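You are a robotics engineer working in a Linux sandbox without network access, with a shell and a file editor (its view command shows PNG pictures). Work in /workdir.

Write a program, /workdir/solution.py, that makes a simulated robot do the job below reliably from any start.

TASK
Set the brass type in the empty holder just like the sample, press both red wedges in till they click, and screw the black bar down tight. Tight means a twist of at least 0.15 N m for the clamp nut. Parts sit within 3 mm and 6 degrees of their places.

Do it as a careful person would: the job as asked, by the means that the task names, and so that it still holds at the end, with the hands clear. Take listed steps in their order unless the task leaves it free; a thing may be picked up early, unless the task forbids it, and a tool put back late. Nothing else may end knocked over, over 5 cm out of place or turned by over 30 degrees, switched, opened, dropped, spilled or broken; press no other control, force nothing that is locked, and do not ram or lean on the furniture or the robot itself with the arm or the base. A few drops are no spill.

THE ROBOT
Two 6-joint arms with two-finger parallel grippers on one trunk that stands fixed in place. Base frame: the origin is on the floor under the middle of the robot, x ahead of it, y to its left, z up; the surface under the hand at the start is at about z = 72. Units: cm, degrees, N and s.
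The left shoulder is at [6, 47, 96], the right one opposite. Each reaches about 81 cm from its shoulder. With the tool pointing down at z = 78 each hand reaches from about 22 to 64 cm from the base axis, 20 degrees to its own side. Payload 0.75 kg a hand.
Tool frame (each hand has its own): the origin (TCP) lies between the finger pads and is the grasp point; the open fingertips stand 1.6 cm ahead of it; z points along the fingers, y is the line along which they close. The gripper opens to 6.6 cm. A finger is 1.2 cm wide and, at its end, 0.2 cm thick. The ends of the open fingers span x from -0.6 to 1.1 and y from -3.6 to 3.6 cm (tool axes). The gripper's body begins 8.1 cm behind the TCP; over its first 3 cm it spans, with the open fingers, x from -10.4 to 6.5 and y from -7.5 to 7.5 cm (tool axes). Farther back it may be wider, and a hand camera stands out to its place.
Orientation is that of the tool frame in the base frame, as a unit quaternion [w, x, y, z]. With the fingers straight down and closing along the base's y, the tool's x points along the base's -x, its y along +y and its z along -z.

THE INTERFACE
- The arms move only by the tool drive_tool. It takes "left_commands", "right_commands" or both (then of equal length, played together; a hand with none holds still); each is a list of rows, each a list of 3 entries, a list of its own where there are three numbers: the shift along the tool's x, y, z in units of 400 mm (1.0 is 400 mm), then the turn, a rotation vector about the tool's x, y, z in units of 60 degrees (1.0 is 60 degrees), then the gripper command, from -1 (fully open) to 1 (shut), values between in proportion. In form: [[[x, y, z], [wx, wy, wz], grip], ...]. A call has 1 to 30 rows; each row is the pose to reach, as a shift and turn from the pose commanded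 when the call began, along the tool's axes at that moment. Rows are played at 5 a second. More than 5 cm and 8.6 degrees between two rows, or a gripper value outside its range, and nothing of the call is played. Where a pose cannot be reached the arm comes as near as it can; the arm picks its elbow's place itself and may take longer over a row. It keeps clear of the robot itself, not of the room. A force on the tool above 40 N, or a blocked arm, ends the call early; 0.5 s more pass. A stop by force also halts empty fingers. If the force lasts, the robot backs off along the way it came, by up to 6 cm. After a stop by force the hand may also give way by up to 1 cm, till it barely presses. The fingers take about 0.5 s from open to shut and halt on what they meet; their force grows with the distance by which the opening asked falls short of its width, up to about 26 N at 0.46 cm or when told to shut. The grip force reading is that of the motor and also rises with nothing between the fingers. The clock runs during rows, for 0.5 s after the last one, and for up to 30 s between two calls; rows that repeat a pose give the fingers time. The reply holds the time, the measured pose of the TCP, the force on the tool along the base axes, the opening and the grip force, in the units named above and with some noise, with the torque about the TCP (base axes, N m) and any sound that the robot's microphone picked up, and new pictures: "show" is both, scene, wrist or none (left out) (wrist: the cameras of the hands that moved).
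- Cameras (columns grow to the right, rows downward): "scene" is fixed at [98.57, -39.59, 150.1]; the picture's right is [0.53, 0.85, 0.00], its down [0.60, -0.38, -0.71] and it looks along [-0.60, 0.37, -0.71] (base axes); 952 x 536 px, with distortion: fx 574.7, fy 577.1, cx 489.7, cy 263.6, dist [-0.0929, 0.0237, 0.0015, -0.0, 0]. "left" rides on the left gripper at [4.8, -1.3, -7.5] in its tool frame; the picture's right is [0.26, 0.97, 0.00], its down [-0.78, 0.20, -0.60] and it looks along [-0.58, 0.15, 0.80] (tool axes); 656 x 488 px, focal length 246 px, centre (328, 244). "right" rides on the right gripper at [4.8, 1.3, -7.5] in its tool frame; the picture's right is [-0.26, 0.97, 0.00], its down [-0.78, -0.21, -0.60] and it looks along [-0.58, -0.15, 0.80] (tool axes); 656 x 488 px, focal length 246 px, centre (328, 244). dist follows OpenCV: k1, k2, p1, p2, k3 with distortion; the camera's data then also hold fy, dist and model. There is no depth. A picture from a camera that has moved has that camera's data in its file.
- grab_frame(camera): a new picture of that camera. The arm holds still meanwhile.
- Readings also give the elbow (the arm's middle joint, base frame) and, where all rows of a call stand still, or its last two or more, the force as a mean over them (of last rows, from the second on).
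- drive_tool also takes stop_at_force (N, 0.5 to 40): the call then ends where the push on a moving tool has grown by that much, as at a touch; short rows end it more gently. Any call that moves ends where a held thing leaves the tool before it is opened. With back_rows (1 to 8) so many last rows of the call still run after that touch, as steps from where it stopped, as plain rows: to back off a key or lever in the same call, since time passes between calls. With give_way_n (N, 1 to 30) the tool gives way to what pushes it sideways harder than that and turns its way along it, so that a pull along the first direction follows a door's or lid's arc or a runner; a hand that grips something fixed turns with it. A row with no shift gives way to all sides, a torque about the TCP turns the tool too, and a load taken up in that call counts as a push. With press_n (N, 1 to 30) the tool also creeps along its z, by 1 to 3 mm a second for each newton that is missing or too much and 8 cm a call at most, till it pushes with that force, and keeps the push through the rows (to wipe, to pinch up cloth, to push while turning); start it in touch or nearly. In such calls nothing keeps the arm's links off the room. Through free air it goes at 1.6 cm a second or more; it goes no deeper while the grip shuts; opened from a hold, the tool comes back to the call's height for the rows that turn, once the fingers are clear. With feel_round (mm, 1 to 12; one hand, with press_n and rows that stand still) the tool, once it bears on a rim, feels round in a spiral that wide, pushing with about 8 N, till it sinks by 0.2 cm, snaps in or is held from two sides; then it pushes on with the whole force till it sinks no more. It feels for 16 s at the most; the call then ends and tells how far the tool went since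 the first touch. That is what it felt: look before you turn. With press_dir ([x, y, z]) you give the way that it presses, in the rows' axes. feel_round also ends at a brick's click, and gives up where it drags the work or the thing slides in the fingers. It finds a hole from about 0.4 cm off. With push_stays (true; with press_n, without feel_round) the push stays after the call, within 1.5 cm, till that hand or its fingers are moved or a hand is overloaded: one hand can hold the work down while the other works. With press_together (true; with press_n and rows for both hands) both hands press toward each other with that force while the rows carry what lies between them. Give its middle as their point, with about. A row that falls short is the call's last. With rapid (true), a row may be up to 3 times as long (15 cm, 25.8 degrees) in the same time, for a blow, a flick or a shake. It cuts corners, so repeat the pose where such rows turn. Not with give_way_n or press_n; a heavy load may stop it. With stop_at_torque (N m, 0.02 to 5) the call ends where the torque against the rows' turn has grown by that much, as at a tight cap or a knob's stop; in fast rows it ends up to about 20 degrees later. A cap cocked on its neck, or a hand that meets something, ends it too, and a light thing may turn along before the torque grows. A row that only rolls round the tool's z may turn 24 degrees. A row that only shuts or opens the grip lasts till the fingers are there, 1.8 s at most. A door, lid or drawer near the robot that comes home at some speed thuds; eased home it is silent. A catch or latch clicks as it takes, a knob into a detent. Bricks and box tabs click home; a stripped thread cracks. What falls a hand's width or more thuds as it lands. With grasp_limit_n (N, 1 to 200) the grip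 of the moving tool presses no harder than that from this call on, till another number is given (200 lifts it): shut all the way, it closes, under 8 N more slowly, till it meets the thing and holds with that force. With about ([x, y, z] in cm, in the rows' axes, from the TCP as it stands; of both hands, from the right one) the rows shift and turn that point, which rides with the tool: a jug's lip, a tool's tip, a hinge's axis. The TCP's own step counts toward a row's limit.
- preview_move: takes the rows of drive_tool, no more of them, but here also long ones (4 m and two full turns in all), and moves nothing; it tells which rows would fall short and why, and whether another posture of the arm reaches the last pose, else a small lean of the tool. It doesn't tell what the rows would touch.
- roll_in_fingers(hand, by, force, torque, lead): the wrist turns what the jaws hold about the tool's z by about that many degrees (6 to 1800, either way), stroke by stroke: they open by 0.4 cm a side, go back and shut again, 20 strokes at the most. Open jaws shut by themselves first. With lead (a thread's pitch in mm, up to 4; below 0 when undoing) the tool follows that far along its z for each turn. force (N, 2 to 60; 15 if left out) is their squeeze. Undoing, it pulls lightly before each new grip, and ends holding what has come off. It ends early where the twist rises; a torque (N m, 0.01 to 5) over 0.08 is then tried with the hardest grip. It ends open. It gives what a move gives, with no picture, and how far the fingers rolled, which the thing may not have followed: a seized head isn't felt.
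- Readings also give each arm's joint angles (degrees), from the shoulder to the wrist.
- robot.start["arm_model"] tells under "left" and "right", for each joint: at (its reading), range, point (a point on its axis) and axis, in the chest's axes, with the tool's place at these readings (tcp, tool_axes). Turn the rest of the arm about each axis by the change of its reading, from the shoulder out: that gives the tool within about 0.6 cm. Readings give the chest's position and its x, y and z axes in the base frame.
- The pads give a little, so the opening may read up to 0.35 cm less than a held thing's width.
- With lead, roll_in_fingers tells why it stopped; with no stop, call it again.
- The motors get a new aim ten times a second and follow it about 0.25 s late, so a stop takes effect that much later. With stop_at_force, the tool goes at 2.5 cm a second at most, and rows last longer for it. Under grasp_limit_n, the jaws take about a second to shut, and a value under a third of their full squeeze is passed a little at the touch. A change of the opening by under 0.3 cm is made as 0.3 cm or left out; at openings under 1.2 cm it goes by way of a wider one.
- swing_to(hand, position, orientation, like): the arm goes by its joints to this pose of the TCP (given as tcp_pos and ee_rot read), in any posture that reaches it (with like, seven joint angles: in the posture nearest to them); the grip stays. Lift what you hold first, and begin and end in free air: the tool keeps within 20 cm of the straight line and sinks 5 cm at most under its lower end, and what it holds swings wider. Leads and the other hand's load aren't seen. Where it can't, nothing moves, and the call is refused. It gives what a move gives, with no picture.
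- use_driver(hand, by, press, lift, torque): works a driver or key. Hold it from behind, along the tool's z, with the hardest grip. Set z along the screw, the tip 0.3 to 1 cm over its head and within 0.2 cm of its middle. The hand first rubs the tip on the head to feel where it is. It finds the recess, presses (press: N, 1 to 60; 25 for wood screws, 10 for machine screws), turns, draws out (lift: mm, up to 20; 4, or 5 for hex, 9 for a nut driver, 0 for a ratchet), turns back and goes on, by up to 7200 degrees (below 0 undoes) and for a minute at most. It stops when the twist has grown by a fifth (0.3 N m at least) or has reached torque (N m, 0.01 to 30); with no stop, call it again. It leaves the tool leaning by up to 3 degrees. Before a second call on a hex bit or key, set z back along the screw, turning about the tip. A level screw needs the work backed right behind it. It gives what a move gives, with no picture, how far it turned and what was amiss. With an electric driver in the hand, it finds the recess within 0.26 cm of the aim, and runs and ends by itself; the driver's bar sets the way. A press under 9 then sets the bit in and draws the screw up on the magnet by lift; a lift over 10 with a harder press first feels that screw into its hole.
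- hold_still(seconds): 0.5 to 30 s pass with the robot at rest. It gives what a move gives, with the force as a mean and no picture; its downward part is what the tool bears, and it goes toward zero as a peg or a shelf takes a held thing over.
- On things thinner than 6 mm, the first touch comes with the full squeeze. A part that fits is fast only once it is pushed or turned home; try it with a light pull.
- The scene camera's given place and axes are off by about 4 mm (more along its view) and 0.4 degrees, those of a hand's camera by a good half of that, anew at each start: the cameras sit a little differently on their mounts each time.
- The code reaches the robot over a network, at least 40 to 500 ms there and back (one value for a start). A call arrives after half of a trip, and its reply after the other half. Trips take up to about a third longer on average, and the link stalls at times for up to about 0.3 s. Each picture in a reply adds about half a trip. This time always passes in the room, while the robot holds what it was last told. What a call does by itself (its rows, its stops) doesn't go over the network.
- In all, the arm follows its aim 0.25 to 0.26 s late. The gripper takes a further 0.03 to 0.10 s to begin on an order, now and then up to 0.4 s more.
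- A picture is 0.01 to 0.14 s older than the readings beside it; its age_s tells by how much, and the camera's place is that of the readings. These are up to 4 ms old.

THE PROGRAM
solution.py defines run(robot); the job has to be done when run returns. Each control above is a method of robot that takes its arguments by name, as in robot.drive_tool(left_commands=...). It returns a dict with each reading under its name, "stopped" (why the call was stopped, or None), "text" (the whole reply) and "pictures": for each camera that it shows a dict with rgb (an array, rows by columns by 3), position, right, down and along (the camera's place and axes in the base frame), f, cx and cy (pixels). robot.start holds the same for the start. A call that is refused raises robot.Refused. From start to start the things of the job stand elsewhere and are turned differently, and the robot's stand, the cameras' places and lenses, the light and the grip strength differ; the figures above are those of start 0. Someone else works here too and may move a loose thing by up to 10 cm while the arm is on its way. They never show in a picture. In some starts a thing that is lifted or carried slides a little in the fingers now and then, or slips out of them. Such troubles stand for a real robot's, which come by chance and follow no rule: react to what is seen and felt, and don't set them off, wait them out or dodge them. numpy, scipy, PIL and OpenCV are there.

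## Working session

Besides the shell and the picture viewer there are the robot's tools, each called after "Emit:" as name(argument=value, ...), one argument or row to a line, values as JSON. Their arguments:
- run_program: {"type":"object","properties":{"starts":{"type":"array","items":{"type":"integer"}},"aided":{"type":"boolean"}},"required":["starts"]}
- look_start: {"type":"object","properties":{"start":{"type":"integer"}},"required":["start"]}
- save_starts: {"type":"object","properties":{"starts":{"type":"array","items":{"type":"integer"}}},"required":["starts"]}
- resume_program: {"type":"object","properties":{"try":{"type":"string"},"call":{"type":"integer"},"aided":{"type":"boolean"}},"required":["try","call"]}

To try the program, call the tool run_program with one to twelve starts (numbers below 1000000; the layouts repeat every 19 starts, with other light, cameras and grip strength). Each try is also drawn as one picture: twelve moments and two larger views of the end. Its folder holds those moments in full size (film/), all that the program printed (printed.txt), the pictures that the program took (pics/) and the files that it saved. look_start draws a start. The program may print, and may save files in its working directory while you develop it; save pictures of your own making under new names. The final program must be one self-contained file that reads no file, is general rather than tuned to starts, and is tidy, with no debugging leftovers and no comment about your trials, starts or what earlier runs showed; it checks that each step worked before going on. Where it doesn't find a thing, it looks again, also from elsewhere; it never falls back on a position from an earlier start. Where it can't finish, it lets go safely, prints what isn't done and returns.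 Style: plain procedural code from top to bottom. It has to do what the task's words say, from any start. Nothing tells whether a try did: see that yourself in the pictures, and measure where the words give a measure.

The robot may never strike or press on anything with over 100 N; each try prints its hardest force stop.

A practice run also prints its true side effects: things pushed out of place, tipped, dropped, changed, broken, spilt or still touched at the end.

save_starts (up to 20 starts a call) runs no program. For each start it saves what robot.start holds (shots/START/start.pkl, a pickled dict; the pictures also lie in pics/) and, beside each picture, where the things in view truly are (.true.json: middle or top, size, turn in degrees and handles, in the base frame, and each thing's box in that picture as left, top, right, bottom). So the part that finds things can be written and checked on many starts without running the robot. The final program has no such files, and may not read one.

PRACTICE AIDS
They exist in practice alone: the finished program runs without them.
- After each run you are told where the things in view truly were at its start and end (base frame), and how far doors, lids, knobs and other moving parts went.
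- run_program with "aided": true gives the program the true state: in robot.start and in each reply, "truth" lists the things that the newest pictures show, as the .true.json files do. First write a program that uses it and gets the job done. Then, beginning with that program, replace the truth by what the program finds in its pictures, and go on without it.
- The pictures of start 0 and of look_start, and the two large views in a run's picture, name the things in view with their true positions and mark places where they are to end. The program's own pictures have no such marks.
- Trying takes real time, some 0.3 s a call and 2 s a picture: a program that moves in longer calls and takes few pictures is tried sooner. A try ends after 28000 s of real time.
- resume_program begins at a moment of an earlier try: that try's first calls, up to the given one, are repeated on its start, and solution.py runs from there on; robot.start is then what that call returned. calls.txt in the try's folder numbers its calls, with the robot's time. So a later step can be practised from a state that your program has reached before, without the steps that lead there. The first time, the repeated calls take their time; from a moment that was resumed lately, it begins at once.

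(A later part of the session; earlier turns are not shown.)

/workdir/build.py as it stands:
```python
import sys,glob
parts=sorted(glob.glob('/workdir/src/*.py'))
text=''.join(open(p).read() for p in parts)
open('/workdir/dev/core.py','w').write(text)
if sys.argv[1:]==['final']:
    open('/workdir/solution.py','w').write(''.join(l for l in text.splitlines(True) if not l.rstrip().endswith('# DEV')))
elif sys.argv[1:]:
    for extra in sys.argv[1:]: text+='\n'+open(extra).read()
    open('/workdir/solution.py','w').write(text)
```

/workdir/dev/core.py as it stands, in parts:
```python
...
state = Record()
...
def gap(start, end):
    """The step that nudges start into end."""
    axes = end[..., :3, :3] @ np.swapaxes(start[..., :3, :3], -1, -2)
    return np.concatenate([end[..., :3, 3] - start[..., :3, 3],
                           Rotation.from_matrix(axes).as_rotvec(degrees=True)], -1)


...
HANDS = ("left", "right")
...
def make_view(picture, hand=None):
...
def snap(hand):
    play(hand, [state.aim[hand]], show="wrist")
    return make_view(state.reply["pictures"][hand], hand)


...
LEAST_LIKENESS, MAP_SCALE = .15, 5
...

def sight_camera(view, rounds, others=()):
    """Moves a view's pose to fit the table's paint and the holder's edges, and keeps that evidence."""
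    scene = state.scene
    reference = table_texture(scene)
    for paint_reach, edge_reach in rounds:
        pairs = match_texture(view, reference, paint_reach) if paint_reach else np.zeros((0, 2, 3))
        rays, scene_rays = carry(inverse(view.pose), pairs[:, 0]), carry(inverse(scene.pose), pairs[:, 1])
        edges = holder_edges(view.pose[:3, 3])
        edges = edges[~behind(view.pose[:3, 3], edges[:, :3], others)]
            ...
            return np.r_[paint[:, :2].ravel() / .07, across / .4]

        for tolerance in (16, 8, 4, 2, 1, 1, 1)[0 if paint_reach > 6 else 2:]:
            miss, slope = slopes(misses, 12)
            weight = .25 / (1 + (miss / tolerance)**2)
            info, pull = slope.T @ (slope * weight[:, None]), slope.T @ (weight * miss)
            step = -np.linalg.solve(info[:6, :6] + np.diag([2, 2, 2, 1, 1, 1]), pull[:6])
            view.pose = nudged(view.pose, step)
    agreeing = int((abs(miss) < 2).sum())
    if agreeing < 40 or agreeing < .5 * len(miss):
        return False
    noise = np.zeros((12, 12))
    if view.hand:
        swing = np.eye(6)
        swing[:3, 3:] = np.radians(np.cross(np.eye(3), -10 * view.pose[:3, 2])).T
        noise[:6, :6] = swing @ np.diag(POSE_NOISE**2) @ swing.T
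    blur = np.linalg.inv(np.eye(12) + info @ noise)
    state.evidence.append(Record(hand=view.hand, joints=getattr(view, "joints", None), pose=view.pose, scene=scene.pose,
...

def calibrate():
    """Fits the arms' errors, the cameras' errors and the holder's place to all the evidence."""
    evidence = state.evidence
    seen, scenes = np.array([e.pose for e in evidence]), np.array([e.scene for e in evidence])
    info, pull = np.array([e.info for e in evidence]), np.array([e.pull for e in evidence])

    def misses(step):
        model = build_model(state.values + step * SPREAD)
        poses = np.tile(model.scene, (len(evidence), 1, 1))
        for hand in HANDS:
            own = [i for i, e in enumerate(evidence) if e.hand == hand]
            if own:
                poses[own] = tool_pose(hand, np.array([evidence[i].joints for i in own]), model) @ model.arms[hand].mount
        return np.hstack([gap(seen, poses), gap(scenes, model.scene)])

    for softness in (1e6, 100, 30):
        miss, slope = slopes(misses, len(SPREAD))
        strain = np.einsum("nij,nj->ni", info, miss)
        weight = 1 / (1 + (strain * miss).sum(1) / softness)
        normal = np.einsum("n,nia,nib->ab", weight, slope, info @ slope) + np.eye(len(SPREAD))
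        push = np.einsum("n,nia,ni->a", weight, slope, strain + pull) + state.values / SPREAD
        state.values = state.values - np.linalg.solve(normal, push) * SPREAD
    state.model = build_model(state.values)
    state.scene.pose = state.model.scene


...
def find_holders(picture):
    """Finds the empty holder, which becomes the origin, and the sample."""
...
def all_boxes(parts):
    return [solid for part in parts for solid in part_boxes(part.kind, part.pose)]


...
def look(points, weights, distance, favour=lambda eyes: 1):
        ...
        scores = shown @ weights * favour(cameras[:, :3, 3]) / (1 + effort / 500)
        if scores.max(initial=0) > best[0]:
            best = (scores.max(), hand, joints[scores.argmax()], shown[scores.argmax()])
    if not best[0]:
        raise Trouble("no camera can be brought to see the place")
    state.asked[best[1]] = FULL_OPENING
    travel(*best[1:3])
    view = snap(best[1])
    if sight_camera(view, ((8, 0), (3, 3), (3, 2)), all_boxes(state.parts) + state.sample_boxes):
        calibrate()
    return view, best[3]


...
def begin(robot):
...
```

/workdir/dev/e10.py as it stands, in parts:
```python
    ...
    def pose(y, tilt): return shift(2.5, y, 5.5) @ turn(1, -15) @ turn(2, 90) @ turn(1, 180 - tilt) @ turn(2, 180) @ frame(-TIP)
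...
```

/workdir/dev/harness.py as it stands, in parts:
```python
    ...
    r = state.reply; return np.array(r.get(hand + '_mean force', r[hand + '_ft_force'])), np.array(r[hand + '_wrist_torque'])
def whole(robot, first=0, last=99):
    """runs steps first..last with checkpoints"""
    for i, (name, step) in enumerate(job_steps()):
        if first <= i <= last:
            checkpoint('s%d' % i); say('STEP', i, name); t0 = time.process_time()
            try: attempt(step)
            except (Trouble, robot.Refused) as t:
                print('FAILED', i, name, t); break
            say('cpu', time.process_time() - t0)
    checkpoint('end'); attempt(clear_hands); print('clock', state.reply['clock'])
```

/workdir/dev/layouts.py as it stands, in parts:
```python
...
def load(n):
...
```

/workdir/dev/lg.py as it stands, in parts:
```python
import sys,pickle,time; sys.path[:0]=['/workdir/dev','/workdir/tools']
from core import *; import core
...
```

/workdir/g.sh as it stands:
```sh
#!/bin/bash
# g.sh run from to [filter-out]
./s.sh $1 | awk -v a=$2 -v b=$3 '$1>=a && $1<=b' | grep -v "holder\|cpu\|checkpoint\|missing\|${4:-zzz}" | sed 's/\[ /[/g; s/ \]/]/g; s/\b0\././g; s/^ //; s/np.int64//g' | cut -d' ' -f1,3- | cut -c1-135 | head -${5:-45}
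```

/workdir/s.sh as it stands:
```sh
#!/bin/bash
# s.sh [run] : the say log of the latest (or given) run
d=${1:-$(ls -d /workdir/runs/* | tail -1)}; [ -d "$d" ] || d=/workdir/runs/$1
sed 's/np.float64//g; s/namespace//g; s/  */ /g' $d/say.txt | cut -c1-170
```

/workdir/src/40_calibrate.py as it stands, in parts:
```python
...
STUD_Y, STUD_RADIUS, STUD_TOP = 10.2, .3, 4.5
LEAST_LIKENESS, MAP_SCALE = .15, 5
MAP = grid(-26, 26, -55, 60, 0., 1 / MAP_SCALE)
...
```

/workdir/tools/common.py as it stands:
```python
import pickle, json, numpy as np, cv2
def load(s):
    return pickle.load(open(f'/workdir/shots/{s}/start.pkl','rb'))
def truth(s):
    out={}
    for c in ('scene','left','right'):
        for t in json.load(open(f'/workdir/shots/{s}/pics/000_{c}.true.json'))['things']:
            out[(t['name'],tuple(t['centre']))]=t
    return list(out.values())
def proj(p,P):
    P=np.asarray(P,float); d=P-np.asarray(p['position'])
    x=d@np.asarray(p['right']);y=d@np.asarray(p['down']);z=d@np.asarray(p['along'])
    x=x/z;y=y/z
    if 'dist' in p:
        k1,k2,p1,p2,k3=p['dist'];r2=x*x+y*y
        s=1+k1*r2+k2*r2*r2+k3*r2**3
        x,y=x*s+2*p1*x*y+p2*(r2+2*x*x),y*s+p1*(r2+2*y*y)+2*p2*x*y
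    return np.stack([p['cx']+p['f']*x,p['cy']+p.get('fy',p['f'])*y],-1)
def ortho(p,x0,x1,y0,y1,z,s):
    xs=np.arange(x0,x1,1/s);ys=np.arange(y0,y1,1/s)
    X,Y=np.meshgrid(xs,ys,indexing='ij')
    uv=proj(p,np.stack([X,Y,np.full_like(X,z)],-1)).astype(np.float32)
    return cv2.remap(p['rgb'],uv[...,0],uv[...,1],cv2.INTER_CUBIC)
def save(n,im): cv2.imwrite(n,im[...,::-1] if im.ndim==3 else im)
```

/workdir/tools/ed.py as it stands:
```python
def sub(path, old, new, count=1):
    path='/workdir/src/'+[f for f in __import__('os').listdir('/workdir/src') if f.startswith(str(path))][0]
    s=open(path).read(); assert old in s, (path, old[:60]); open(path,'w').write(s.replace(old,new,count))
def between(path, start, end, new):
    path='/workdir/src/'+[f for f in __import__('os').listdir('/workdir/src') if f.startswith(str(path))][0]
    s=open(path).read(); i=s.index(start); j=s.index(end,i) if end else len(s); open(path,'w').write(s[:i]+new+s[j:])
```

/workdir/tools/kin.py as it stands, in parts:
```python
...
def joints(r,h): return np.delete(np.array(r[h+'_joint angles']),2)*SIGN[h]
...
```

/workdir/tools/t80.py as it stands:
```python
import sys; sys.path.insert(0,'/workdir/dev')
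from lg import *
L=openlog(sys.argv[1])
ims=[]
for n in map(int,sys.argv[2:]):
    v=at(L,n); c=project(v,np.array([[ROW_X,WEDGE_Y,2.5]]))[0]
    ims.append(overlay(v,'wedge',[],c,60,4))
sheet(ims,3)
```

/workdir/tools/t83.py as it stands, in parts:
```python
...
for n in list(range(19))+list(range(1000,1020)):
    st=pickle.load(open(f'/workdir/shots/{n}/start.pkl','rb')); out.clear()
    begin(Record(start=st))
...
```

```bash
cd /workdir; cat > tools/t84.py <<'EOF'
import sys,json; sys.path.insert(0,'/workdir/dev')
from lg import *
src=open('/workdir/dev/core.py').read().replace("    agreeing = int((abs(miss) < 2).sum())\n","    agreeing = int((abs(miss) < 2).sum()); state.last=(agreeing,len(miss),len(pairs))\n")
exec(src[src.index('def sight_camera'):src.index('def calibrate')],vars(core))
core.say=lambda *a: None
core.reset_aims=lambda:None
for n in [1010,3,1001,1006,1016,9,13,18,1014,1018]:
    st=pickle.load(open(f'/workdir/shots/{n}/start.pkl','rb'))
    begin(Record(start=st)); find_holders(st['pictures']['scene'])
    ok=[]
    for h in HANDS:
        v=make_view(st['pictures'][h],h);p0=v.pose.copy(); ok.append((core.sight_camera(v,((22,0),(5,0),(3,3))),state.last,gap(p0,v.pose).round(1)))
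    print(n,*ok, state.joints['right'].round())
EOF
python tools/t84.py
```

```text
1010 (True, (563, 610, 233), array([ 0.2, -0.4,  0. , -2. , -0.2,  0.7])) (False, (66, 248, 5), array([-2.7, -0.4,  2.5, -1.1, -0.1, -1.5])) [61. 16. 68. -0. 97. 60.]
3 (True, (486, 623, 276), array([-0.3,  0.3, -0.4, -1.9,  0.3,  1. ])) (True, (707, 798, 169), array([ 0.3, -0.6,  0.8, -2. ,  3.6, -1.3])) [54. 24. 69.  0. 88. 53.]
1001 (True, (490, 575, 248), array([ 0.6, -0.5,  0.1,  0.5,  0.3,  5.5])) (True, (675, 768, 188), array([ 0.1, -0.1, -0. , -0.3, -0.8,  4.5])) [44. 22. 78.  0. 81. 44.]
1006 (True, (533, 610, 272), array([ 1. , -0. ,  0.2,  2.6,  0.8, -1.3])) (True, (723, 818, 220), array([ 0.5, -0.4, -0. , -1.4, -1. , -1.4])) [53. 20. 78.  0. 83. 52.]
1016 (True, (423, 614, 280), array([ 0.6,  0.3, -0. , -0.4, -0.8, -0.9])) (True, (922, 1035, 237), array([ 0.4, -0. ,  0.2, -0.4, -1.3,  0.4])) [ 62.  26.  55.  -0. 100.  62.]
9 (True, (531, 580, 290), array([ 1.4, -0.7,  0.1, -0.1, -0.4, -1.1])) (True, (1077, 1160, 322), array([ 1.2, -0.3,  0.2, -1.1, -1. ,  0.3])) [55. 31. 56. -0. 95. 55.]
13 (True, (488, 563, 258), array([ 0. , -0.2,  0.1,  0.4, -0.2,  4.9])) (True, (756, 840, 190), array([-0. ,  0.3, -0.2, -0.7, -1.1,  4.3])) [52. 18. 80.  0. 83. 52.]
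18 (True, (438, 499, 219), array([ 1.1,  0.4, -0. ,  2.8,  0.2, -1.2])) (True, (847, 973, 242), array([ 1.1, -0. , -0.1, -1.5, -0.9, -1.8])) [61. 17. 65.  0. 99. 60.]
1014 (True, (772, 905, 286), array([ 1. ,  0.3,  0.9, -3.2,  0.4,  3.9])) (True, (1013, 1151, 357), array([ 1. ,  1. , -0.1, -1. , -1. , -3.5])) [65. 40. 44.  0. 98. 64.]
1018 (True, (1165, 1218, 392), array([-0.3, -0.8, -0. , -1.9,  0. ,  2.6])) (True, (793, 846, 286), array([ 0. , -1.2, -0.4, -3.4, -1.4,  2.9])) [55. 29. 64.  0. 88. 54.]
```

View /workdir/shots/1010/pics/000_right.png

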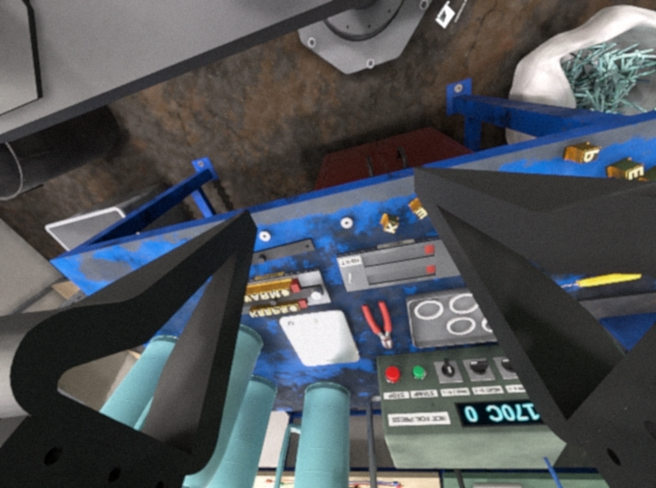

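```bash
cd /workdir/tools; cat > e84.py <<'EOF'
from ed import *
sub(40, 'LEAST_LIKENESS, MAP_SCALE = .15, 5', 'LEAST_LIKENESS, MAP_SCALE = .35, 5')
sub(60, '''    if sight_camera(view, ((8, 0), (3, 3), (3, 2)), all_boxes(state.parts) + state.sample_boxes):
''', '''    wide = [(22, 0)] * all(evidence.hand != view.hand for evidence in state.evidence)
    if sight_camera(view, wide + [(8, 0), (3, 3), (3, 2)], all_boxes(state.parts) + state.sample_boxes):
''')
EOF
python e84.py; cd ..; cat > dev/full.py <<'EOF'
def main(robot):
    state.robot = robot
    begin(robot)
    whole(robot)
EOF
sed -i 's/for i, (name, step) in enumerate(job_steps()):/for i, (name, step) in enumerate(job_steps(), -1):/; s/def whole(robot, first=0, last=99)/def whole(robot, first=-1, last=99)/' dev/harness.py
cat dev/drops.py | tail -12; cat t.sh; python build.py dev/harness.py dev/full.py
```

```text
    plain_travel(hand, goal)
def see_in_hand(part, over_holder=False):
    if over_holder and wants(part.kind, 'holder'):
        if part.kind not in ('bar', 'nut'): move(part.hand, [shift(z=-DROP['rng'].uniform(0, 3) * (part.kind != 'wedge')) @ tool_now(part.hand)])
        drop_now(part.hand, 'holder')
    plain_see(part, over_holder)
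CHANCE = dict(lift=.25, travel=.07, holder=.07)
def main(robot):
    state.robot = robot
    get_bearings(robot)
    DROP['rng'] = np.random.default_rng(int(abs(robot.start['left_tcp_pos'][0] * 1000 + state.site[1, 3] * 100)))
    whole(robot, 0, 17)
#!/bin/bash
# t.sh runprefix : troubles per run
for d in runs/$1*; do echo "== $(basename $d) $(grep -c ' plan ' $d/say.txt) takes"; grep "TROUBLE\|not there\|worked loose\|stray\|REFUSED" $d/say.txt | sed 's/stopped in row [0-9]* //; s/; the commanded.*//; s/the held thing left the tool/SLIP/; s/TROUBLE//; s/  */ /g; s/stray \([a-zA-Z]*\).*/stray \1/' | awk '{$2="";printf "%s;",$0}' | cut -c1-${2:-700}; echo; done
```

Emit:
run_program(
  starts=[1010,1014,1016,1006,1001,1004],
)

```text
start 1010: the program ran to its end; ended at 1934 s after 885 calls; force stops 0; side effects: none; picture: runs/050_start1010/film.png
truly, at the start (base frame, cm): letter k type middle [47.2, -6.5, 73.6], turned -32.0 degrees; letter e type middle [45.5, -1.2, 73.6], turned 123.0 degrees; letter e type middle [46.1, 28.8, 73.6], turned -161.0 degrees; letter p type middle [41.9, 22.2, 73.6], turned -179.0 degrees; letter s type middle [50.7, 24.7, 73.6], turned 175.0 degrees; flower type middle [58.2, 16.1, 73.6], turned -18.0 degrees; letter w type middle [57.1, 32.5, 73.6], turned 178.0 degrees; letter a type middle [63.9, 17.3, 73.6], turned -30.0 degrees; letter r type middle [58.9, 21.6, 73.6], turned -71.0 degrees; letter m type middle [48.9, 33.8, 73.6], turned 38.0 degrees; flower type middle [47.4, 6.4, 73.6], turned -66.0 degrees; clamp bar middle [49.6, -33.4, 73.2], turned -87.0 degrees; red wedge middle [57.9, 10.7, 72.8], turned 41.0 degrees; clamp nut middle [45.6, -14.2, 72.7], turned 94.0 degrees; red wedge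 middle [45.3, 11.1, 72.8], turned -165.0 degrees; clamp nut middle [44.8, -30.7, 72.7], turned -20.0 degrees
truly, at the end (base frame, cm): letter k type middle [60.0, -11.9, 74.9], turned -90.0 degrees; letter e type middle [60.0, -9.9, 74.8], turned -90.0 degrees; letter e type middle [60.0, -8.1, 74.9], turned -90.0 degrees; letter p type middle [60.0, -6.3, 74.8], turned -90.0 degrees; letter s type middle [60.1, -4.3, 74.8], turned -90.0 degrees; flower type middle [54.9, -2.1, 74.9], turned -90.0 degrees; letter w type middle [55.0, -11.6, 74.9], turned -90.0 degrees; letter a type middle [55.0, -9.1, 74.8], turned -90.0 degrees; letter r type middle [55.0, -6.8, 74.8], turned -90.0 degrees; letter m type middle [55.0, -4.5, 74.9], turned -90.0 degrees; flower type middle [60.1, -2.0, 74.9], turned -90.0 degrees; clamp bar middle [57.5, -6.1, 75.1], turned 90.0 degrees; red wedge middle [55.0, 0.1, 74.4], turned 90.0 degrees; clamp nut middle [57.5, 4.2, 75.5], turned -2.0 degrees; red wedge middle [60.0, 0.1, 74.4], turned 89.0 degrees; clamp nut middle [57.5, -16.2, 75.5], turned -171.0 degrees
clock 1934.1

start 1014: the program ran to its end; ended at 1652 s after 678 calls; force stops 0; side effects: none; picture: runs/050_start1014/film.png
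truly, at the start (base frame, cm): letter k type middle [35.6, 4.9, 73.6], turned -68.0 degrees; letter e type middle [49.9, 1.1, 73.6], turned 0.0 degrees; letter e type middle [32.9, 32.4, 73.6], turned 131.0 degrees; letter p type middle [49.5, -4.2, 73.6], turned 61.0 degrees; letter s type middle [39.3, 30.4, 73.6], turned 23.0 degrees; flower type middle [36.3, 18.5, 73.6], turned 80.0 degrees; letter w type middle [41.1, 40.9, 73.6], turned 149.0 degrees; letter a type middle [47.5, 25.2, 73.6], turned 75.0 degrees; letter r type middle [36.3, -4.2, 73.6], turned -12.0 degrees; letter m type middle [41.8, 35.4, 73.6], turned -80.0 degrees; flower type middle [39.5, 13.5, 73.6], turned 18.0 degrees; clamp bar middle [32.8, -19.9, 73.2], turned -69.0 degrees; red wedge middle [41.2, 19.4, 72.8], turned 48.0 degrees; clamp nut middle [31.7, 12.3, 72.7], turned -110.0 degrees; red wedge middle [49.1, -12.4, 72.8], turned 159.0 degrees; clamp nut middle [27.9, 6.2, 72.7], turned -162.0 degrees
truly, at the end (base frame, cm): letter k type middle [45.1, -6.9, 74.9], turned -90.0 degrees; letter e type middle [45.0, -3.1, 74.9], turned -90.0 degrees; letter e type middle [45.0, -4.9, 74.9], turned -90.0 degrees; letter p type middle [45.0, -1.3, 74.8], turned -90.0 degrees; letter s type middle [45.0, 0.7, 74.8], turned -90.0 degrees; flower type middle [45.0, 2.9, 74.9], turned 90.0 degrees; letter w type middle [39.9, -6.6, 74.9], turned -90.0 degrees; letter a type middle [39.9, -4.1, 74.8], turned -90.0 degrees; letter r type middle [39.9, -1.8, 74.8], turned -90.0 degrees; letter m type middle [39.9, 0.5, 74.8], turned -90.0 degrees; flower type middle [39.9, 2.9, 74.9], turned 90.0 degrees; clamp bar middle [42.5, -0.9, 75.1], turned 90.0 degrees; red wedge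 middle [45.0, 5.1, 74.4], turned 90.0 degrees; clamp nut middle [42.5, -11.2, 75.5], turned -102.0 degrees; red wedge middle [40.0, 5.1, 74.4], turned 91.0 degrees; clamp nut middle [42.5, 9.2, 75.5], turned 177.0 degrees
clock 1651.4

start 1016: the program ran to its end; ended at 1629 s after 604 calls; force stops 0; side effects: none; picture: runs/050_start1016/film.png
truly, at the start (base frame, cm): letter k type middle [53.8, 27.9, 73.6], turned 17.0 degrees; letter e type middle [58.9, 27.9, 73.6], turned 177.0 degrees; letter e type middle [46.2, 6.9, 73.6], turned -73.0 degrees; letter p type middle [50.3, 34.9, 73.6], turned -93.0 degrees; letter s type middle [48.1, 27.8, 73.6], turned -148.0 degrees; flower type middle [61.0, 33.2, 73.6], turned 101.0 degrees; letter w type middle [56.0, 9.8, 73.6], turned -31.0 degrees; letter a type middle [60.6, 22.8, 73.6], turned 87.0 degrees; letter r type middle [50.0, -8.7, 73.6], turned -177.0 degrees; letter m type middle [50.8, 2.6, 73.6], turned -172.0 degrees; flower type middle [64.1, 27.3, 73.6], turned -83.0 degrees; clamp bar middle [50.4, -34.8, 73.2], turned -84.0 degrees; red wedge middle [47.2, 17.6, 72.8], turned 161.0 degrees; clamp nut middle [45.2, 2.2, 72.7], turned -143.0 degrees; red wedge middle [55.3, 21.8, 72.8], turned -32.0 degrees; clamp nut middle [55.6, -19.5, 72.7], turned -153.0 degrees
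truly, at the end (base frame, cm): letter k type middle [60.0, -11.9, 74.8], turned -90.0 degrees; letter e type middle [60.0, -8.1, 74.9], turned -90.0 degrees; letter e type middle [60.1, -9.9, 74.9], turned -90.0 degrees; letter p type middle [60.0, -6.3, 74.8], turned -90.0 degrees; letter s type middle [60.0, -4.3, 74.8], turned -90.0 degrees; flower type middle [55.0, -2.1, 74.8], turned 90.0 degrees; letter w type middle [54.9, -11.6, 74.8], turned -90.0 degrees; letter a type middle [54.9, -9.1, 74.9], turned -90.0 degrees; letter r type middle [54.9, -6.8, 74.8], turned -90.0 degrees; letter m type middle [55.0, -4.5, 74.8], turned -90.0 degrees; flower type middle [60.1, -2.1, 74.9], turned -90.0 degrees; clamp bar middle [50.4, -34.8, 73.2], turned -84.0 degrees; red wedge middle [59.9, 0.0, 74.2], turned 88.0 degrees; clamp nut middle [45.2, 2.2, 72.7], turned -143.0 degrees; red wedge middle [55.3, 21.8, 72.8], turned -32.0 degrees; clamp nut middle [55.6, -19.5, 72.7], turned -153.0 degrees
FAILED 13 pressing a wedge in stopped in row 4 (left hand): the held thing left the tool; the commanded pose is now the measured one
clock 1629.1

start 1006: the program ran to its end; ended at 1886 s after 945 calls; force stops 0; side effects: none; picture: runs/050_start1006/film.png
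truly, at the start (base frame, cm): letter k type middle [54.0, 34.2, 73.6], turned 26.0 degrees; letter e type middle [60.1, 21.5, 73.6], turned 163.0 degrees; letter e type middle [46.6, 34.0, 73.6], turned 24.0 degrees; letter p type middle [57.2, 7.5, 73.6], turned -5.0 degrees; letter s type middle [63.1, 8.9, 73.6], turned 13.0 degrees; flower type middle [50.4, 13.3, 73.6], turned -96.0 degrees; letter w type middle [50.0, -1.5, 73.6], turned -163.0 degrees; letter a type middle [53.7, 21.9, 73.6], turned 80.0 degrees; letter r type middle [44.0, 24.4, 73.6], turned 72.0 degrees; letter m type middle [44.3, 5.5, 73.6], turned 127.0 degrees; flower type middle [52.5, 8.3, 73.6], turned -48.0 degrees; clamp bar middle [47.2, -39.2, 73.2], turned 117.0 degrees; red wedge middle [47.2, -8.6, 72.8], turned -84.0 degrees; clamp nut middle [48.4, -16.3, 72.7], turned -54.0 degrees; red wedge middle [43.1, -8.2, 72.8], turned 1.0 degrees; clamp nut middle [48.6, -24.5, 72.7], turned -37.0 degrees
truly, at the end (base frame, cm): letter k type middle [60.0, -11.9, 74.8], turned -90.0 degrees; letter e type middle [60.0, -8.2, 74.8], turned -90.0 degrees; letter e type middle [60.0, -10.0, 74.9], turned -90.0 degrees; letter p type middle [60.0, -6.3, 74.8], turned -90.0 degrees; letter s type middle [60.1, -4.4, 74.8], turned -90.0 degrees; flower type middle [54.9, -2.1, 74.8], turned -90.0 degrees; letter w type middle [54.9, -11.6, 74.9], turned -90.0 degrees; letter a type middle [54.9, -9.1, 74.9], turned -90.0 degrees; letter r type middle [54.9, -6.9, 74.9], turned -90.0 degrees; letter m type middle [54.9, -4.5, 74.8], turned -90.0 degrees; flower type middle [60.1, -2.1, 74.8], turned -90.0 degrees; clamp bar middle [57.5, -6.0, 75.1], turned -90.0 degrees; red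 wedge middle [55.0, 0.1, 74.4], turned -90.0 degrees; clamp nut middle [57.5, 4.2, 75.5], turned -17.0 degrees; red wedge middle [60.0, 0.1, 74.4], turned -90.0 degrees; clamp nut middle [57.5, -16.2, 75.5], turned 108.0 degrees
clock 1886.2

start 1001: the program ran to its end; ended at 1849 s after 895 calls; force stops 0; side effects: none; picture: runs/050_start1001/film.png
truly, at the start (base frame, cm): letter k type middle [59.2, 35.2, 73.6], turned -138.0 degrees; letter e type middle [53.5, 10.2, 73.6], turned 115.0 degrees; letter e type middle [55.9, 19.2, 73.6], turned 72.0 degrees; letter p type middle [47.1, 6.6, 73.6], turned 31.0 degrees; letter s type middle [53.9, 27.1, 73.6], turned 127.0 degrees; flower type middle [47.3, 13.0, 73.6], turned 105.0 degrees; letter w type middle [49.1, 20.7, 73.6], turned 74.0 degrees; letter a type middle [59.6, 8.6, 73.6], turned 174.0 degrees; letter r type middle [44.6, 25.8, 73.6], turned -83.0 degrees; letter m type middle [63.6, 20.4, 73.6], turned 38.0 degrees; flower type middle [44.3, -8.1, 73.6], turned 169.0 degrees; clamp bar middle [51.6, -38.4, 73.2], turned -76.0 degrees; red wedge middle [45.1, -0.9, 72.8], turned 162.0 degrees; clamp nut middle [48.1, -17.3, 72.7], turned 101.0 degrees; red wedge middle [51.0, 1.8, 72.8], turned 72.0 degrees; clamp nut middle [51.3, -23.8, 72.7], turned -134.0 degrees
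truly, at the end (base frame, cm): letter k type middle [60.0, -11.9, 74.8], turned -90.0 degrees; letter e type middle [60.0, -9.9, 74.9], turned -90.0 degrees; letter e type middle [60.0, -8.1, 74.9], turned -90.0 degrees; letter p type middle [60.0, -6.3, 74.9], turned -90.0 degrees; letter s type middle [60.1, -4.3, 74.8], turned -90.0 degrees; flower type middle [60.1, -2.1, 74.8], turned 90.0 degrees; letter w type middle [55.0, -11.6, 74.8], turned -90.0 degrees; letter a type middle [54.9, -9.1, 74.8], turned -90.0 degrees; letter r type middle [55.0, -6.8, 74.8], turned -90.0 degrees; letter m type middle [55.0, -4.5, 74.8], turned -90.0 degrees; flower type middle [55.0, -2.1, 74.8], turned -90.0 degrees; clamp bar middle [57.5, -6.0, 75.1], turned 90.0 degrees; red wedge middle [60.0, 0.1, 74.4], turned 90.0 degrees; clamp nut middle [57.5, -16.2, 75.5], turned -39.0 degrees; red wedge middle [55.0, 0.1, 74.4], turned 89.0 degrees; clamp nut middle [57.5, 4.2, 75.5], turned 105.0 degrees
clock 1848.9

start 1004: the program ran to its end; ended at 1633 s after 786 calls; force stops 0; side effects: none; picture: runs/050_start1004/film.png
truly, at the start (base frame, cm): letter k type middle [48.2, 39.4, 73.6], turned -73.0 degrees; letter e type middle [61.2, -15.9, 73.6], turned -166.0 degrees; letter e type middle [54.7, 28.4, 73.6], turned -100.0 degrees; letter p type middle [52.1, 33.3, 73.6], turned -15.0 degrees; letter s type middle [57.1, 37.9, 73.6], turned -11.0 degrees; flower type middle [58.9, 20.9, 73.6], turned 153.0 degrees; letter w type middle [50.1, 28.4, 73.6], turned -84.0 degrees; letter a type middle [49.5, 5.7, 73.6], turned -6.0 degrees; letter r type middle [50.9, -4.3, 73.6], turned -164.0 degrees; letter m type middle [45.8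, 11.8, 73.6], turned 54.0 degrees; flower type middle [43.9, 2.7, 73.6], turned 150.0 degrees; clamp bar middle [47.8, -27.5, 73.2], turned -89.0 degrees; red wedge middle [53.0, -18.9, 72.8], turned -17.0 degrees; clamp nut middle [52.6, -28.7, 72.7], turned -107.0 degrees; red wedge middle [44.5, -11.8, 72.8], turned -34.0 degrees; clamp nut middle [49.4, -11.9, 72.7], turned -153.0 degrees
truly, at the end (base frame, cm): letter k type middle [60.0, -6.9, 74.8], turned -90.0 degrees; letter e type middle [60.0, -4.9, 74.9], turned -90.0 degrees; letter e type middle [60.1, -3.1, 74.9], turned -90.0 degrees; letter p type middle [60.1, -1.3, 74.8], turned -90.0 degrees; letter s type middle [60.1, 0.7, 74.8], turned -90.0 degrees; flower type middle [60.1, 2.9, 74.8], turned 90.0 degrees; letter w type middle [55.0, -6.6, 74.8], turned -90.0 degrees; letter a type middle [55.0, -4.1, 74.8], turned -90.0 degrees; letter r type middle [55.0, -1.8, 74.9], turned -90.0 degrees; letter m type middle [55.0, 0.5, 74.9], turned -90.0 degrees; flower type middle [55.0, 2.9, 74.8], turned 90.0 degrees; clamp bar middle [57.5, -1.1, 75.1], turned -90.0 degrees; red wedge middle [55.0, 5.1, 74.4], turned 90.0 degrees; clamp nut middle [57.5, 9.2, 75.5], turned 54.0 degrees; red wedge middle [60.0, 5.1, 74.4], turned 90.0 degrees; clamp nut middle [57.5, -11.2, 75.5], turned -176.0 degrees
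clock 1632.5
```

```bash
cd /workdir; ./t.sh 050 900; n=$(grep "STEP 13" runs/050_start1016/say.txt | awk '{print $1}'); ./g.sh 050_start1016 $n 700 'holder|missing|shove options|^[0-9]* press (3|7|11|15|21|24|26) ' 75
```

```text
== 050_start1001 28 takes

== 050_start1004 22 takes

== 050_start1006 29 takes
75  not there 0.1;114  (left hand): SLIP;366  (left hand): SLIP;378  stray wedge;

== 050_start1010 25 takes

== 050_start1014 19 takes
45  not there 0.04;

== 050_start1016 28 takes
20  not there 0.42;371  the wedge does not stand in the middle of its gap;382  worked loose wedge 0 0.8;393  stray wedge;401  worked loose wedge 0 0.8;415  stray wedge;423  (left hand): SLIP;436  stray wedge;446  stray wedge;455  (left hand): SLIP;470  stray wedge;480  (left hand): SLIP;491  stray wedge;499  stray wedge;505  stray wedge;514  stray wedge;521  stray wedge;521  no hand can get at the wedge;523  no hand can get at the wedge;531  the fingers missed the wedge;548  stray wedge;555  the fingers missed the wedge;571  stray wedge;580  (left hand): SLIP;591  stray wedge;600  (left hand): SLIP;

325 inspected flower .82 [.11 .01 .01] .71 [.1 -.1 . -1.4 -.8 -.7]
325 STEP 13 pressing a wedge in
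341 plan wedge left 11.91 [-11.45 23.96 .8 116.93 -19.66 116.93] tilt .0 w 2.4 [-13. 18.8 .8 -69.28 -69.28 -69.28]
344 settled 0 [.05 .11 .07 .22]
348 in hand wedge .74 2.31 [-.12 .03 .13 .04 -.1 -.03]
351 plan wedge left 8.65 [-12.96 18.72 .8 -69.28 -69.28 -69.28] tilt 52.5 w 2.1 False
354 settled 0 [.04 .03 .02 -.01]
358 in hand wedge .8 2.01 [-.04 .01 -.01 .01 -.11 .05]
358 way 10 [2.33 6.12 1.83 -18.82 -18.82 88.56] 7.08
360 packed [-.11 -.19 .89 .16 .2 -.1]
362 in hand wedge .81 2.01 [-.02 -.02 -.03 .03 -.03 .]
365 settled 2 [-.01 .05 -.06 .23]
366 pushed [-.05 .04 -.07]
367 lowered [-.06 .03 -.07] [-.41 -. .91]
368 let go [-.06 -.02 -.01]
371 centred .68 [.19 -.28 .19 -5.7 -10.42 -1.82]
371 shove options 133
371 TROUBLE the wedge does not stand in the middle of its gap
374 shove options 138
374 shove options 1396
374 finger left 6.82 tilt 45.0 [-40.81 62.37 57.61 -10.65 16.03 -78.27]
380 shoved [-.07 -.05 .18]
382 worked loose wedge 0 .8
393 stray wedge [4.75 5.5 2.] .41 [3.74 5.96 1.67 24.85 -23.99 -86.63] -.08
393 shove options 77
393 shove options 77
393 shove options 1303
393 finger left 7.95 tilt 52.5 [-35.81 64.02 58.82 -70.27 20.35 -7.15]
399 shoved [-.2 -.53 .84]
401 worked loose wedge 0 .8
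415 stray wedge [3.92 5.94 3.] .37 [3.68 6.01 2.12 70.22 -68.01 -69.55] -.15
415 plan wedge left 27.6 [3.68 6.01 2.12 70.22 -68.01 -69.55] tilt 53.09 w 2.4 [-9. 15.8 .8 -69.28 69.28 69.28]
419 settled 0 [-. -.04 .12 -.01]
423 TROUBLE stopped in row 4 (left hand): the held thing left the tool; the commanded pose is now the measured one
436 stray wedge [11.5 -4.5 2.] .21 [11.87 -4.96 .54 23.78 -6.89 96.6] -1.28
446 stray wedge [4.75 7. 2.] .39 [3.83 6.04 2.09 70.6 -68.35 -70.38] -.18
446 plan wedge left 27.55 [3.83 6.04 2.09 70.6 -68.35 -70.38] tilt 46.3 w 2.4 [-9. 15.8 .8 -69.28 69.28 69.28]
451 settled 1 [-.01 -.04 .18 .07]
455 TROUBLE stopped in row 4 (left hand): the held thing left the tool; the commanded pose is now the measured one
470 stray wedge [2.43 5.98 3.] .37 [3.57 6.01 2.1 -66.18 -69.84 67.85] -.19
470 plan wedge left 25.64 [3.57 6.01 2.1 -66.18 -69.84 67.85] tilt 52.02 w 2.4 [-9. 15.8 .8 -69.28 -69.28 -69.28]
476 settled 2 [-.01 -.01 .09 -.02]
480 TROUBLE stopped in row 4 (left hand): the held thing left the tool; the commanded pose is now the measured one
491 stray wedge [4.75 6. 2.] .29 [3.96 6. 2.12 68.29 -68.3 -69.5] -.14
499 stray wedge [11.5 -5. 2.] .24 [19.76 -5.16 2.2 109.43 -115.32 -43.75] -1.3
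505 stray wedge [11.5 -9. 2.] .2 [12.24 -9.1 .33 -9.12 5.29 -86.67] -1.29
514 stray wedge [5. 6.25 2.] .29 [4. 5.94 2.11 69.61 -71.24 -67.4] -.23
521 stray wedge [2.39 6.12 3.] .43 [3.95 5.98 2.13 68.69 -69.09 -71.08] -.13
521 TROUBLE no hand can get at the wedge
523 TROUBLE no hand can get at the wedge
525 plan wedge left 27.94 [3.95 5.98 2.13 68.69 -69.09 -71.08] tilt 46.99 w 2.4 [-9. 15.8 .8 -69.28 69.28 69.28]
529 settled 0 [-.12 -.06 .15 -.13]
531 TROUBLE the fingers missed the wedge
548 stray wedge [2.72 6.01 3.] .45 [3.94 6. 2.17 69.4 -69.93 -72.05] -.11
548 plan wedge left 31.75 [3.94 6. 2.17 69.4 -69.93 -72.05] tilt 47.57 w 2.4 [-9. 15.8 .8 -69.28 69.28 69.28]
553 settled 1 [-.02 .06 -. -.11]
555 TROUBLE the fingers missed the wedge
571 stray wedge [4.5 6.25 2.] .4 [3.87 6.06 2.12 72.3 -67.69 -71.57] -.2
571 plan wedge left 27.56 [3.87 6.06 2.12 72.3 -67.69 -71.57] tilt 51.21 w 2.4 [-9. 15.8 .8 -69.28 69.28 69.28]
576 settled 2 [-.06 .05 .02 -.07]
580 TROUBLE stopped in row 5 (left hand): the held thing left the tool; the commanded pose is now the measured one
591 stray wedge [4.5 6. 2.] .35 [3.82 5.98 2.12 68.36 -69.73 -68.77] -.14
591 plan wedge left 27.64 [3.82 5.98 2.12 68.36 -69.73 -68.77] tilt 49.65 w 2.4 [-9. 15.8 .8 -69.28 69.28 69.28]
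596 settled 0 [.08 .03 .18 .]
600 TROUBLE stopped in row 4 (left hand): the held thing left the tool; the commanded pose is now the measured one
```

```bash
cd /workdir; python tools/t80.py 050_start1016 362 369 383 402 409 600; grep -h "centred\|lowered\|let go" runs/050*/say.txt | awk '{$1="";$2="";print}' | sed 's/  */ /g; s/0\././g' | cut -c1-70
```

```text
 lowered [-.06 .07 . ] [-.41 -. .91]
 let go [-. .21 -.04]
 centred .42 [ .06 -.16 -.06 -3.01 -.68 -3.46]
 lowered [-.29 .03 -.26] [-.1 . .99]
 lowered [-.31 .04 -.06] [-.1 . .99]
 lowered [-.02 .03 -.09] [-.1 . .99]
 let go [-.68 .06 -.08]
 centred .65 [-.02 -. -.04 -.29 1.79 -.59]
 lowered [-. -.04 .21] [-.21 -.01 .98]
 let go [ .01 -.03 .21]
 centred .73 [-.01 -.27 -.01 -6.08 .58 -.35]
 lowered [ .06 -.05 .16] [-.01 -. 1. ]
 let go [.16 .01 .06]
 centred .6 [ .02 -.33 .04 -7.26 -1.36 -.65]
 lowered [-.07 .02 -.02] [-.41 -. .91]
 let go [-.02 .08 -.01]
 centred .92 [ .08 .02 -.06 -.33 -1.21 -.48]
 lowered [.08 .04 . ] [-.11 . .99]
 let go [ .2 -.1 .2]
 centred .77 [-.21 .05 -.02 -.47 -.95 .09]
 centred .72 [-.09 -.01 -.09 -.71 -1.12 -.18]
 lowered [ .01 -.17 .11] [-.5 -. .87]
 let go [ .07 -.18 .14]
 centred .64 [-. -.07 .03 .53 -.04 -1.8 ]
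 lowered [.02 .03 .07] [-.11 . .99]
 let go [ .28 -.02 .13]
 centred .45 [ .05 .04 -.03 .23 -1.37 -.63]
 lowered [ .02 -.18 .42] [ .01 -.01 1. ]
 lowered [ .02 -.16 .42] [ .01 -.01 1. ]
 lowered [ .03 -.16 .41] [ .01 -.01 1. ]
 lowered [ .02 -.17 .43] [ .01 -.01 1. ]
 lowered [ .02 -.16 .41] [ .01 -.01 1. ]
 let go [ .09 -.16 .41]
 centred .61 [-.19 -.12 -. .39 .28 -1.31]
 centred .72 [-.16 -.09 .01 .99 -.51 .17]
 centred .81 [-.15 -.1 . .9 -.66 -.25]
 centred .74 [-.16 -.1 .01 .97 -.61 -.02]
 centred .78 [-.16 -.1 .02 1.05 -.59 .19]
 centred .66 [-.17 -.1 .02 1.21 -.53 .66]
 lowered [-.05 .01 -.07] [-. . 1.]
 let go [-.07 .02 -.09]
 centred .72 [-.08 -.21 -.01 -4.79 .75 1. ]
 lowered [-.06 .03 -.07] [-.41 -. .91]
 let go [-.06 -.02 -.01]
 centred .68 [ .19 -.28 .19 -5.7 -1.42 -1.82]Traceback (most recent call last):
  File "/workdir/tools/t80.py", line 6, in <module>
    v=at(L,n); c=project(v,np.array([[ROW_X,WEDGE_Y,2.5]]))[0]
  File "/workdir/dev/lg.py", line 23, in at
    e=[e for e in L if set(e.get('pictures') or ())-{'scene'} and e['n']>=n][0];state.values=e['values'];state.model=build_model(state.values);return viewof(e)
      ~~~~~~~~~~~~~~~~~~~~~~~~~~~~~~~~~~~~~~~~~~~~~~~~~~~~~~~~~~~~~~~~~~~~~~^^^
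IndexError: list index out of range
```

View /workdir/v/m.png

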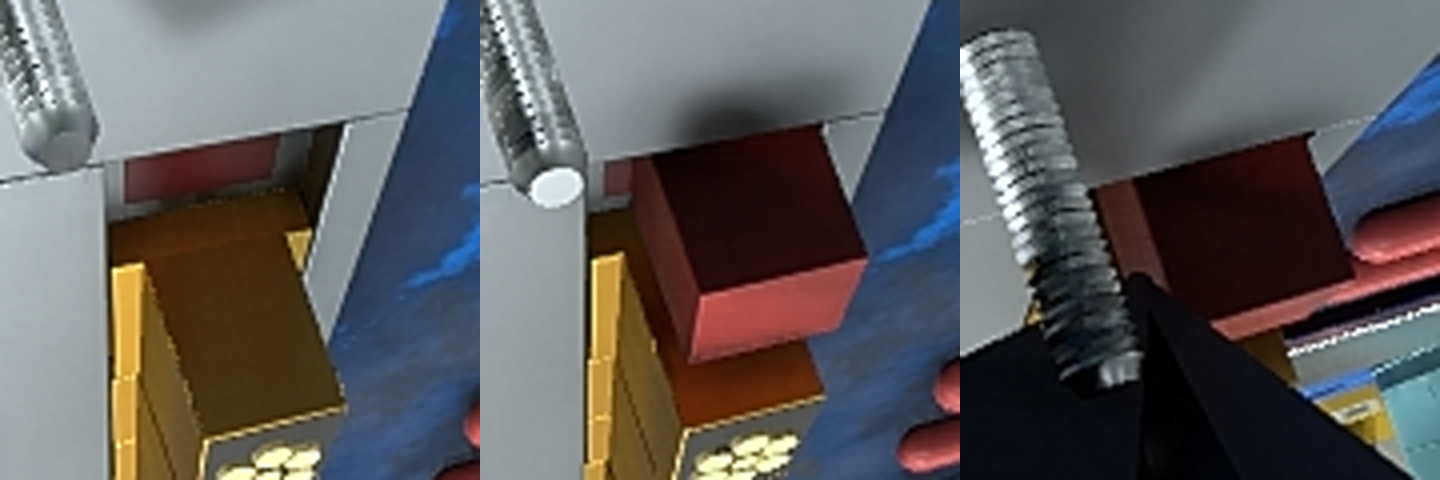

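```bash
cd /workdir; python tools/t80.py 050_start1016 362 369 383 402 409 419
```

```text
(no output)
```

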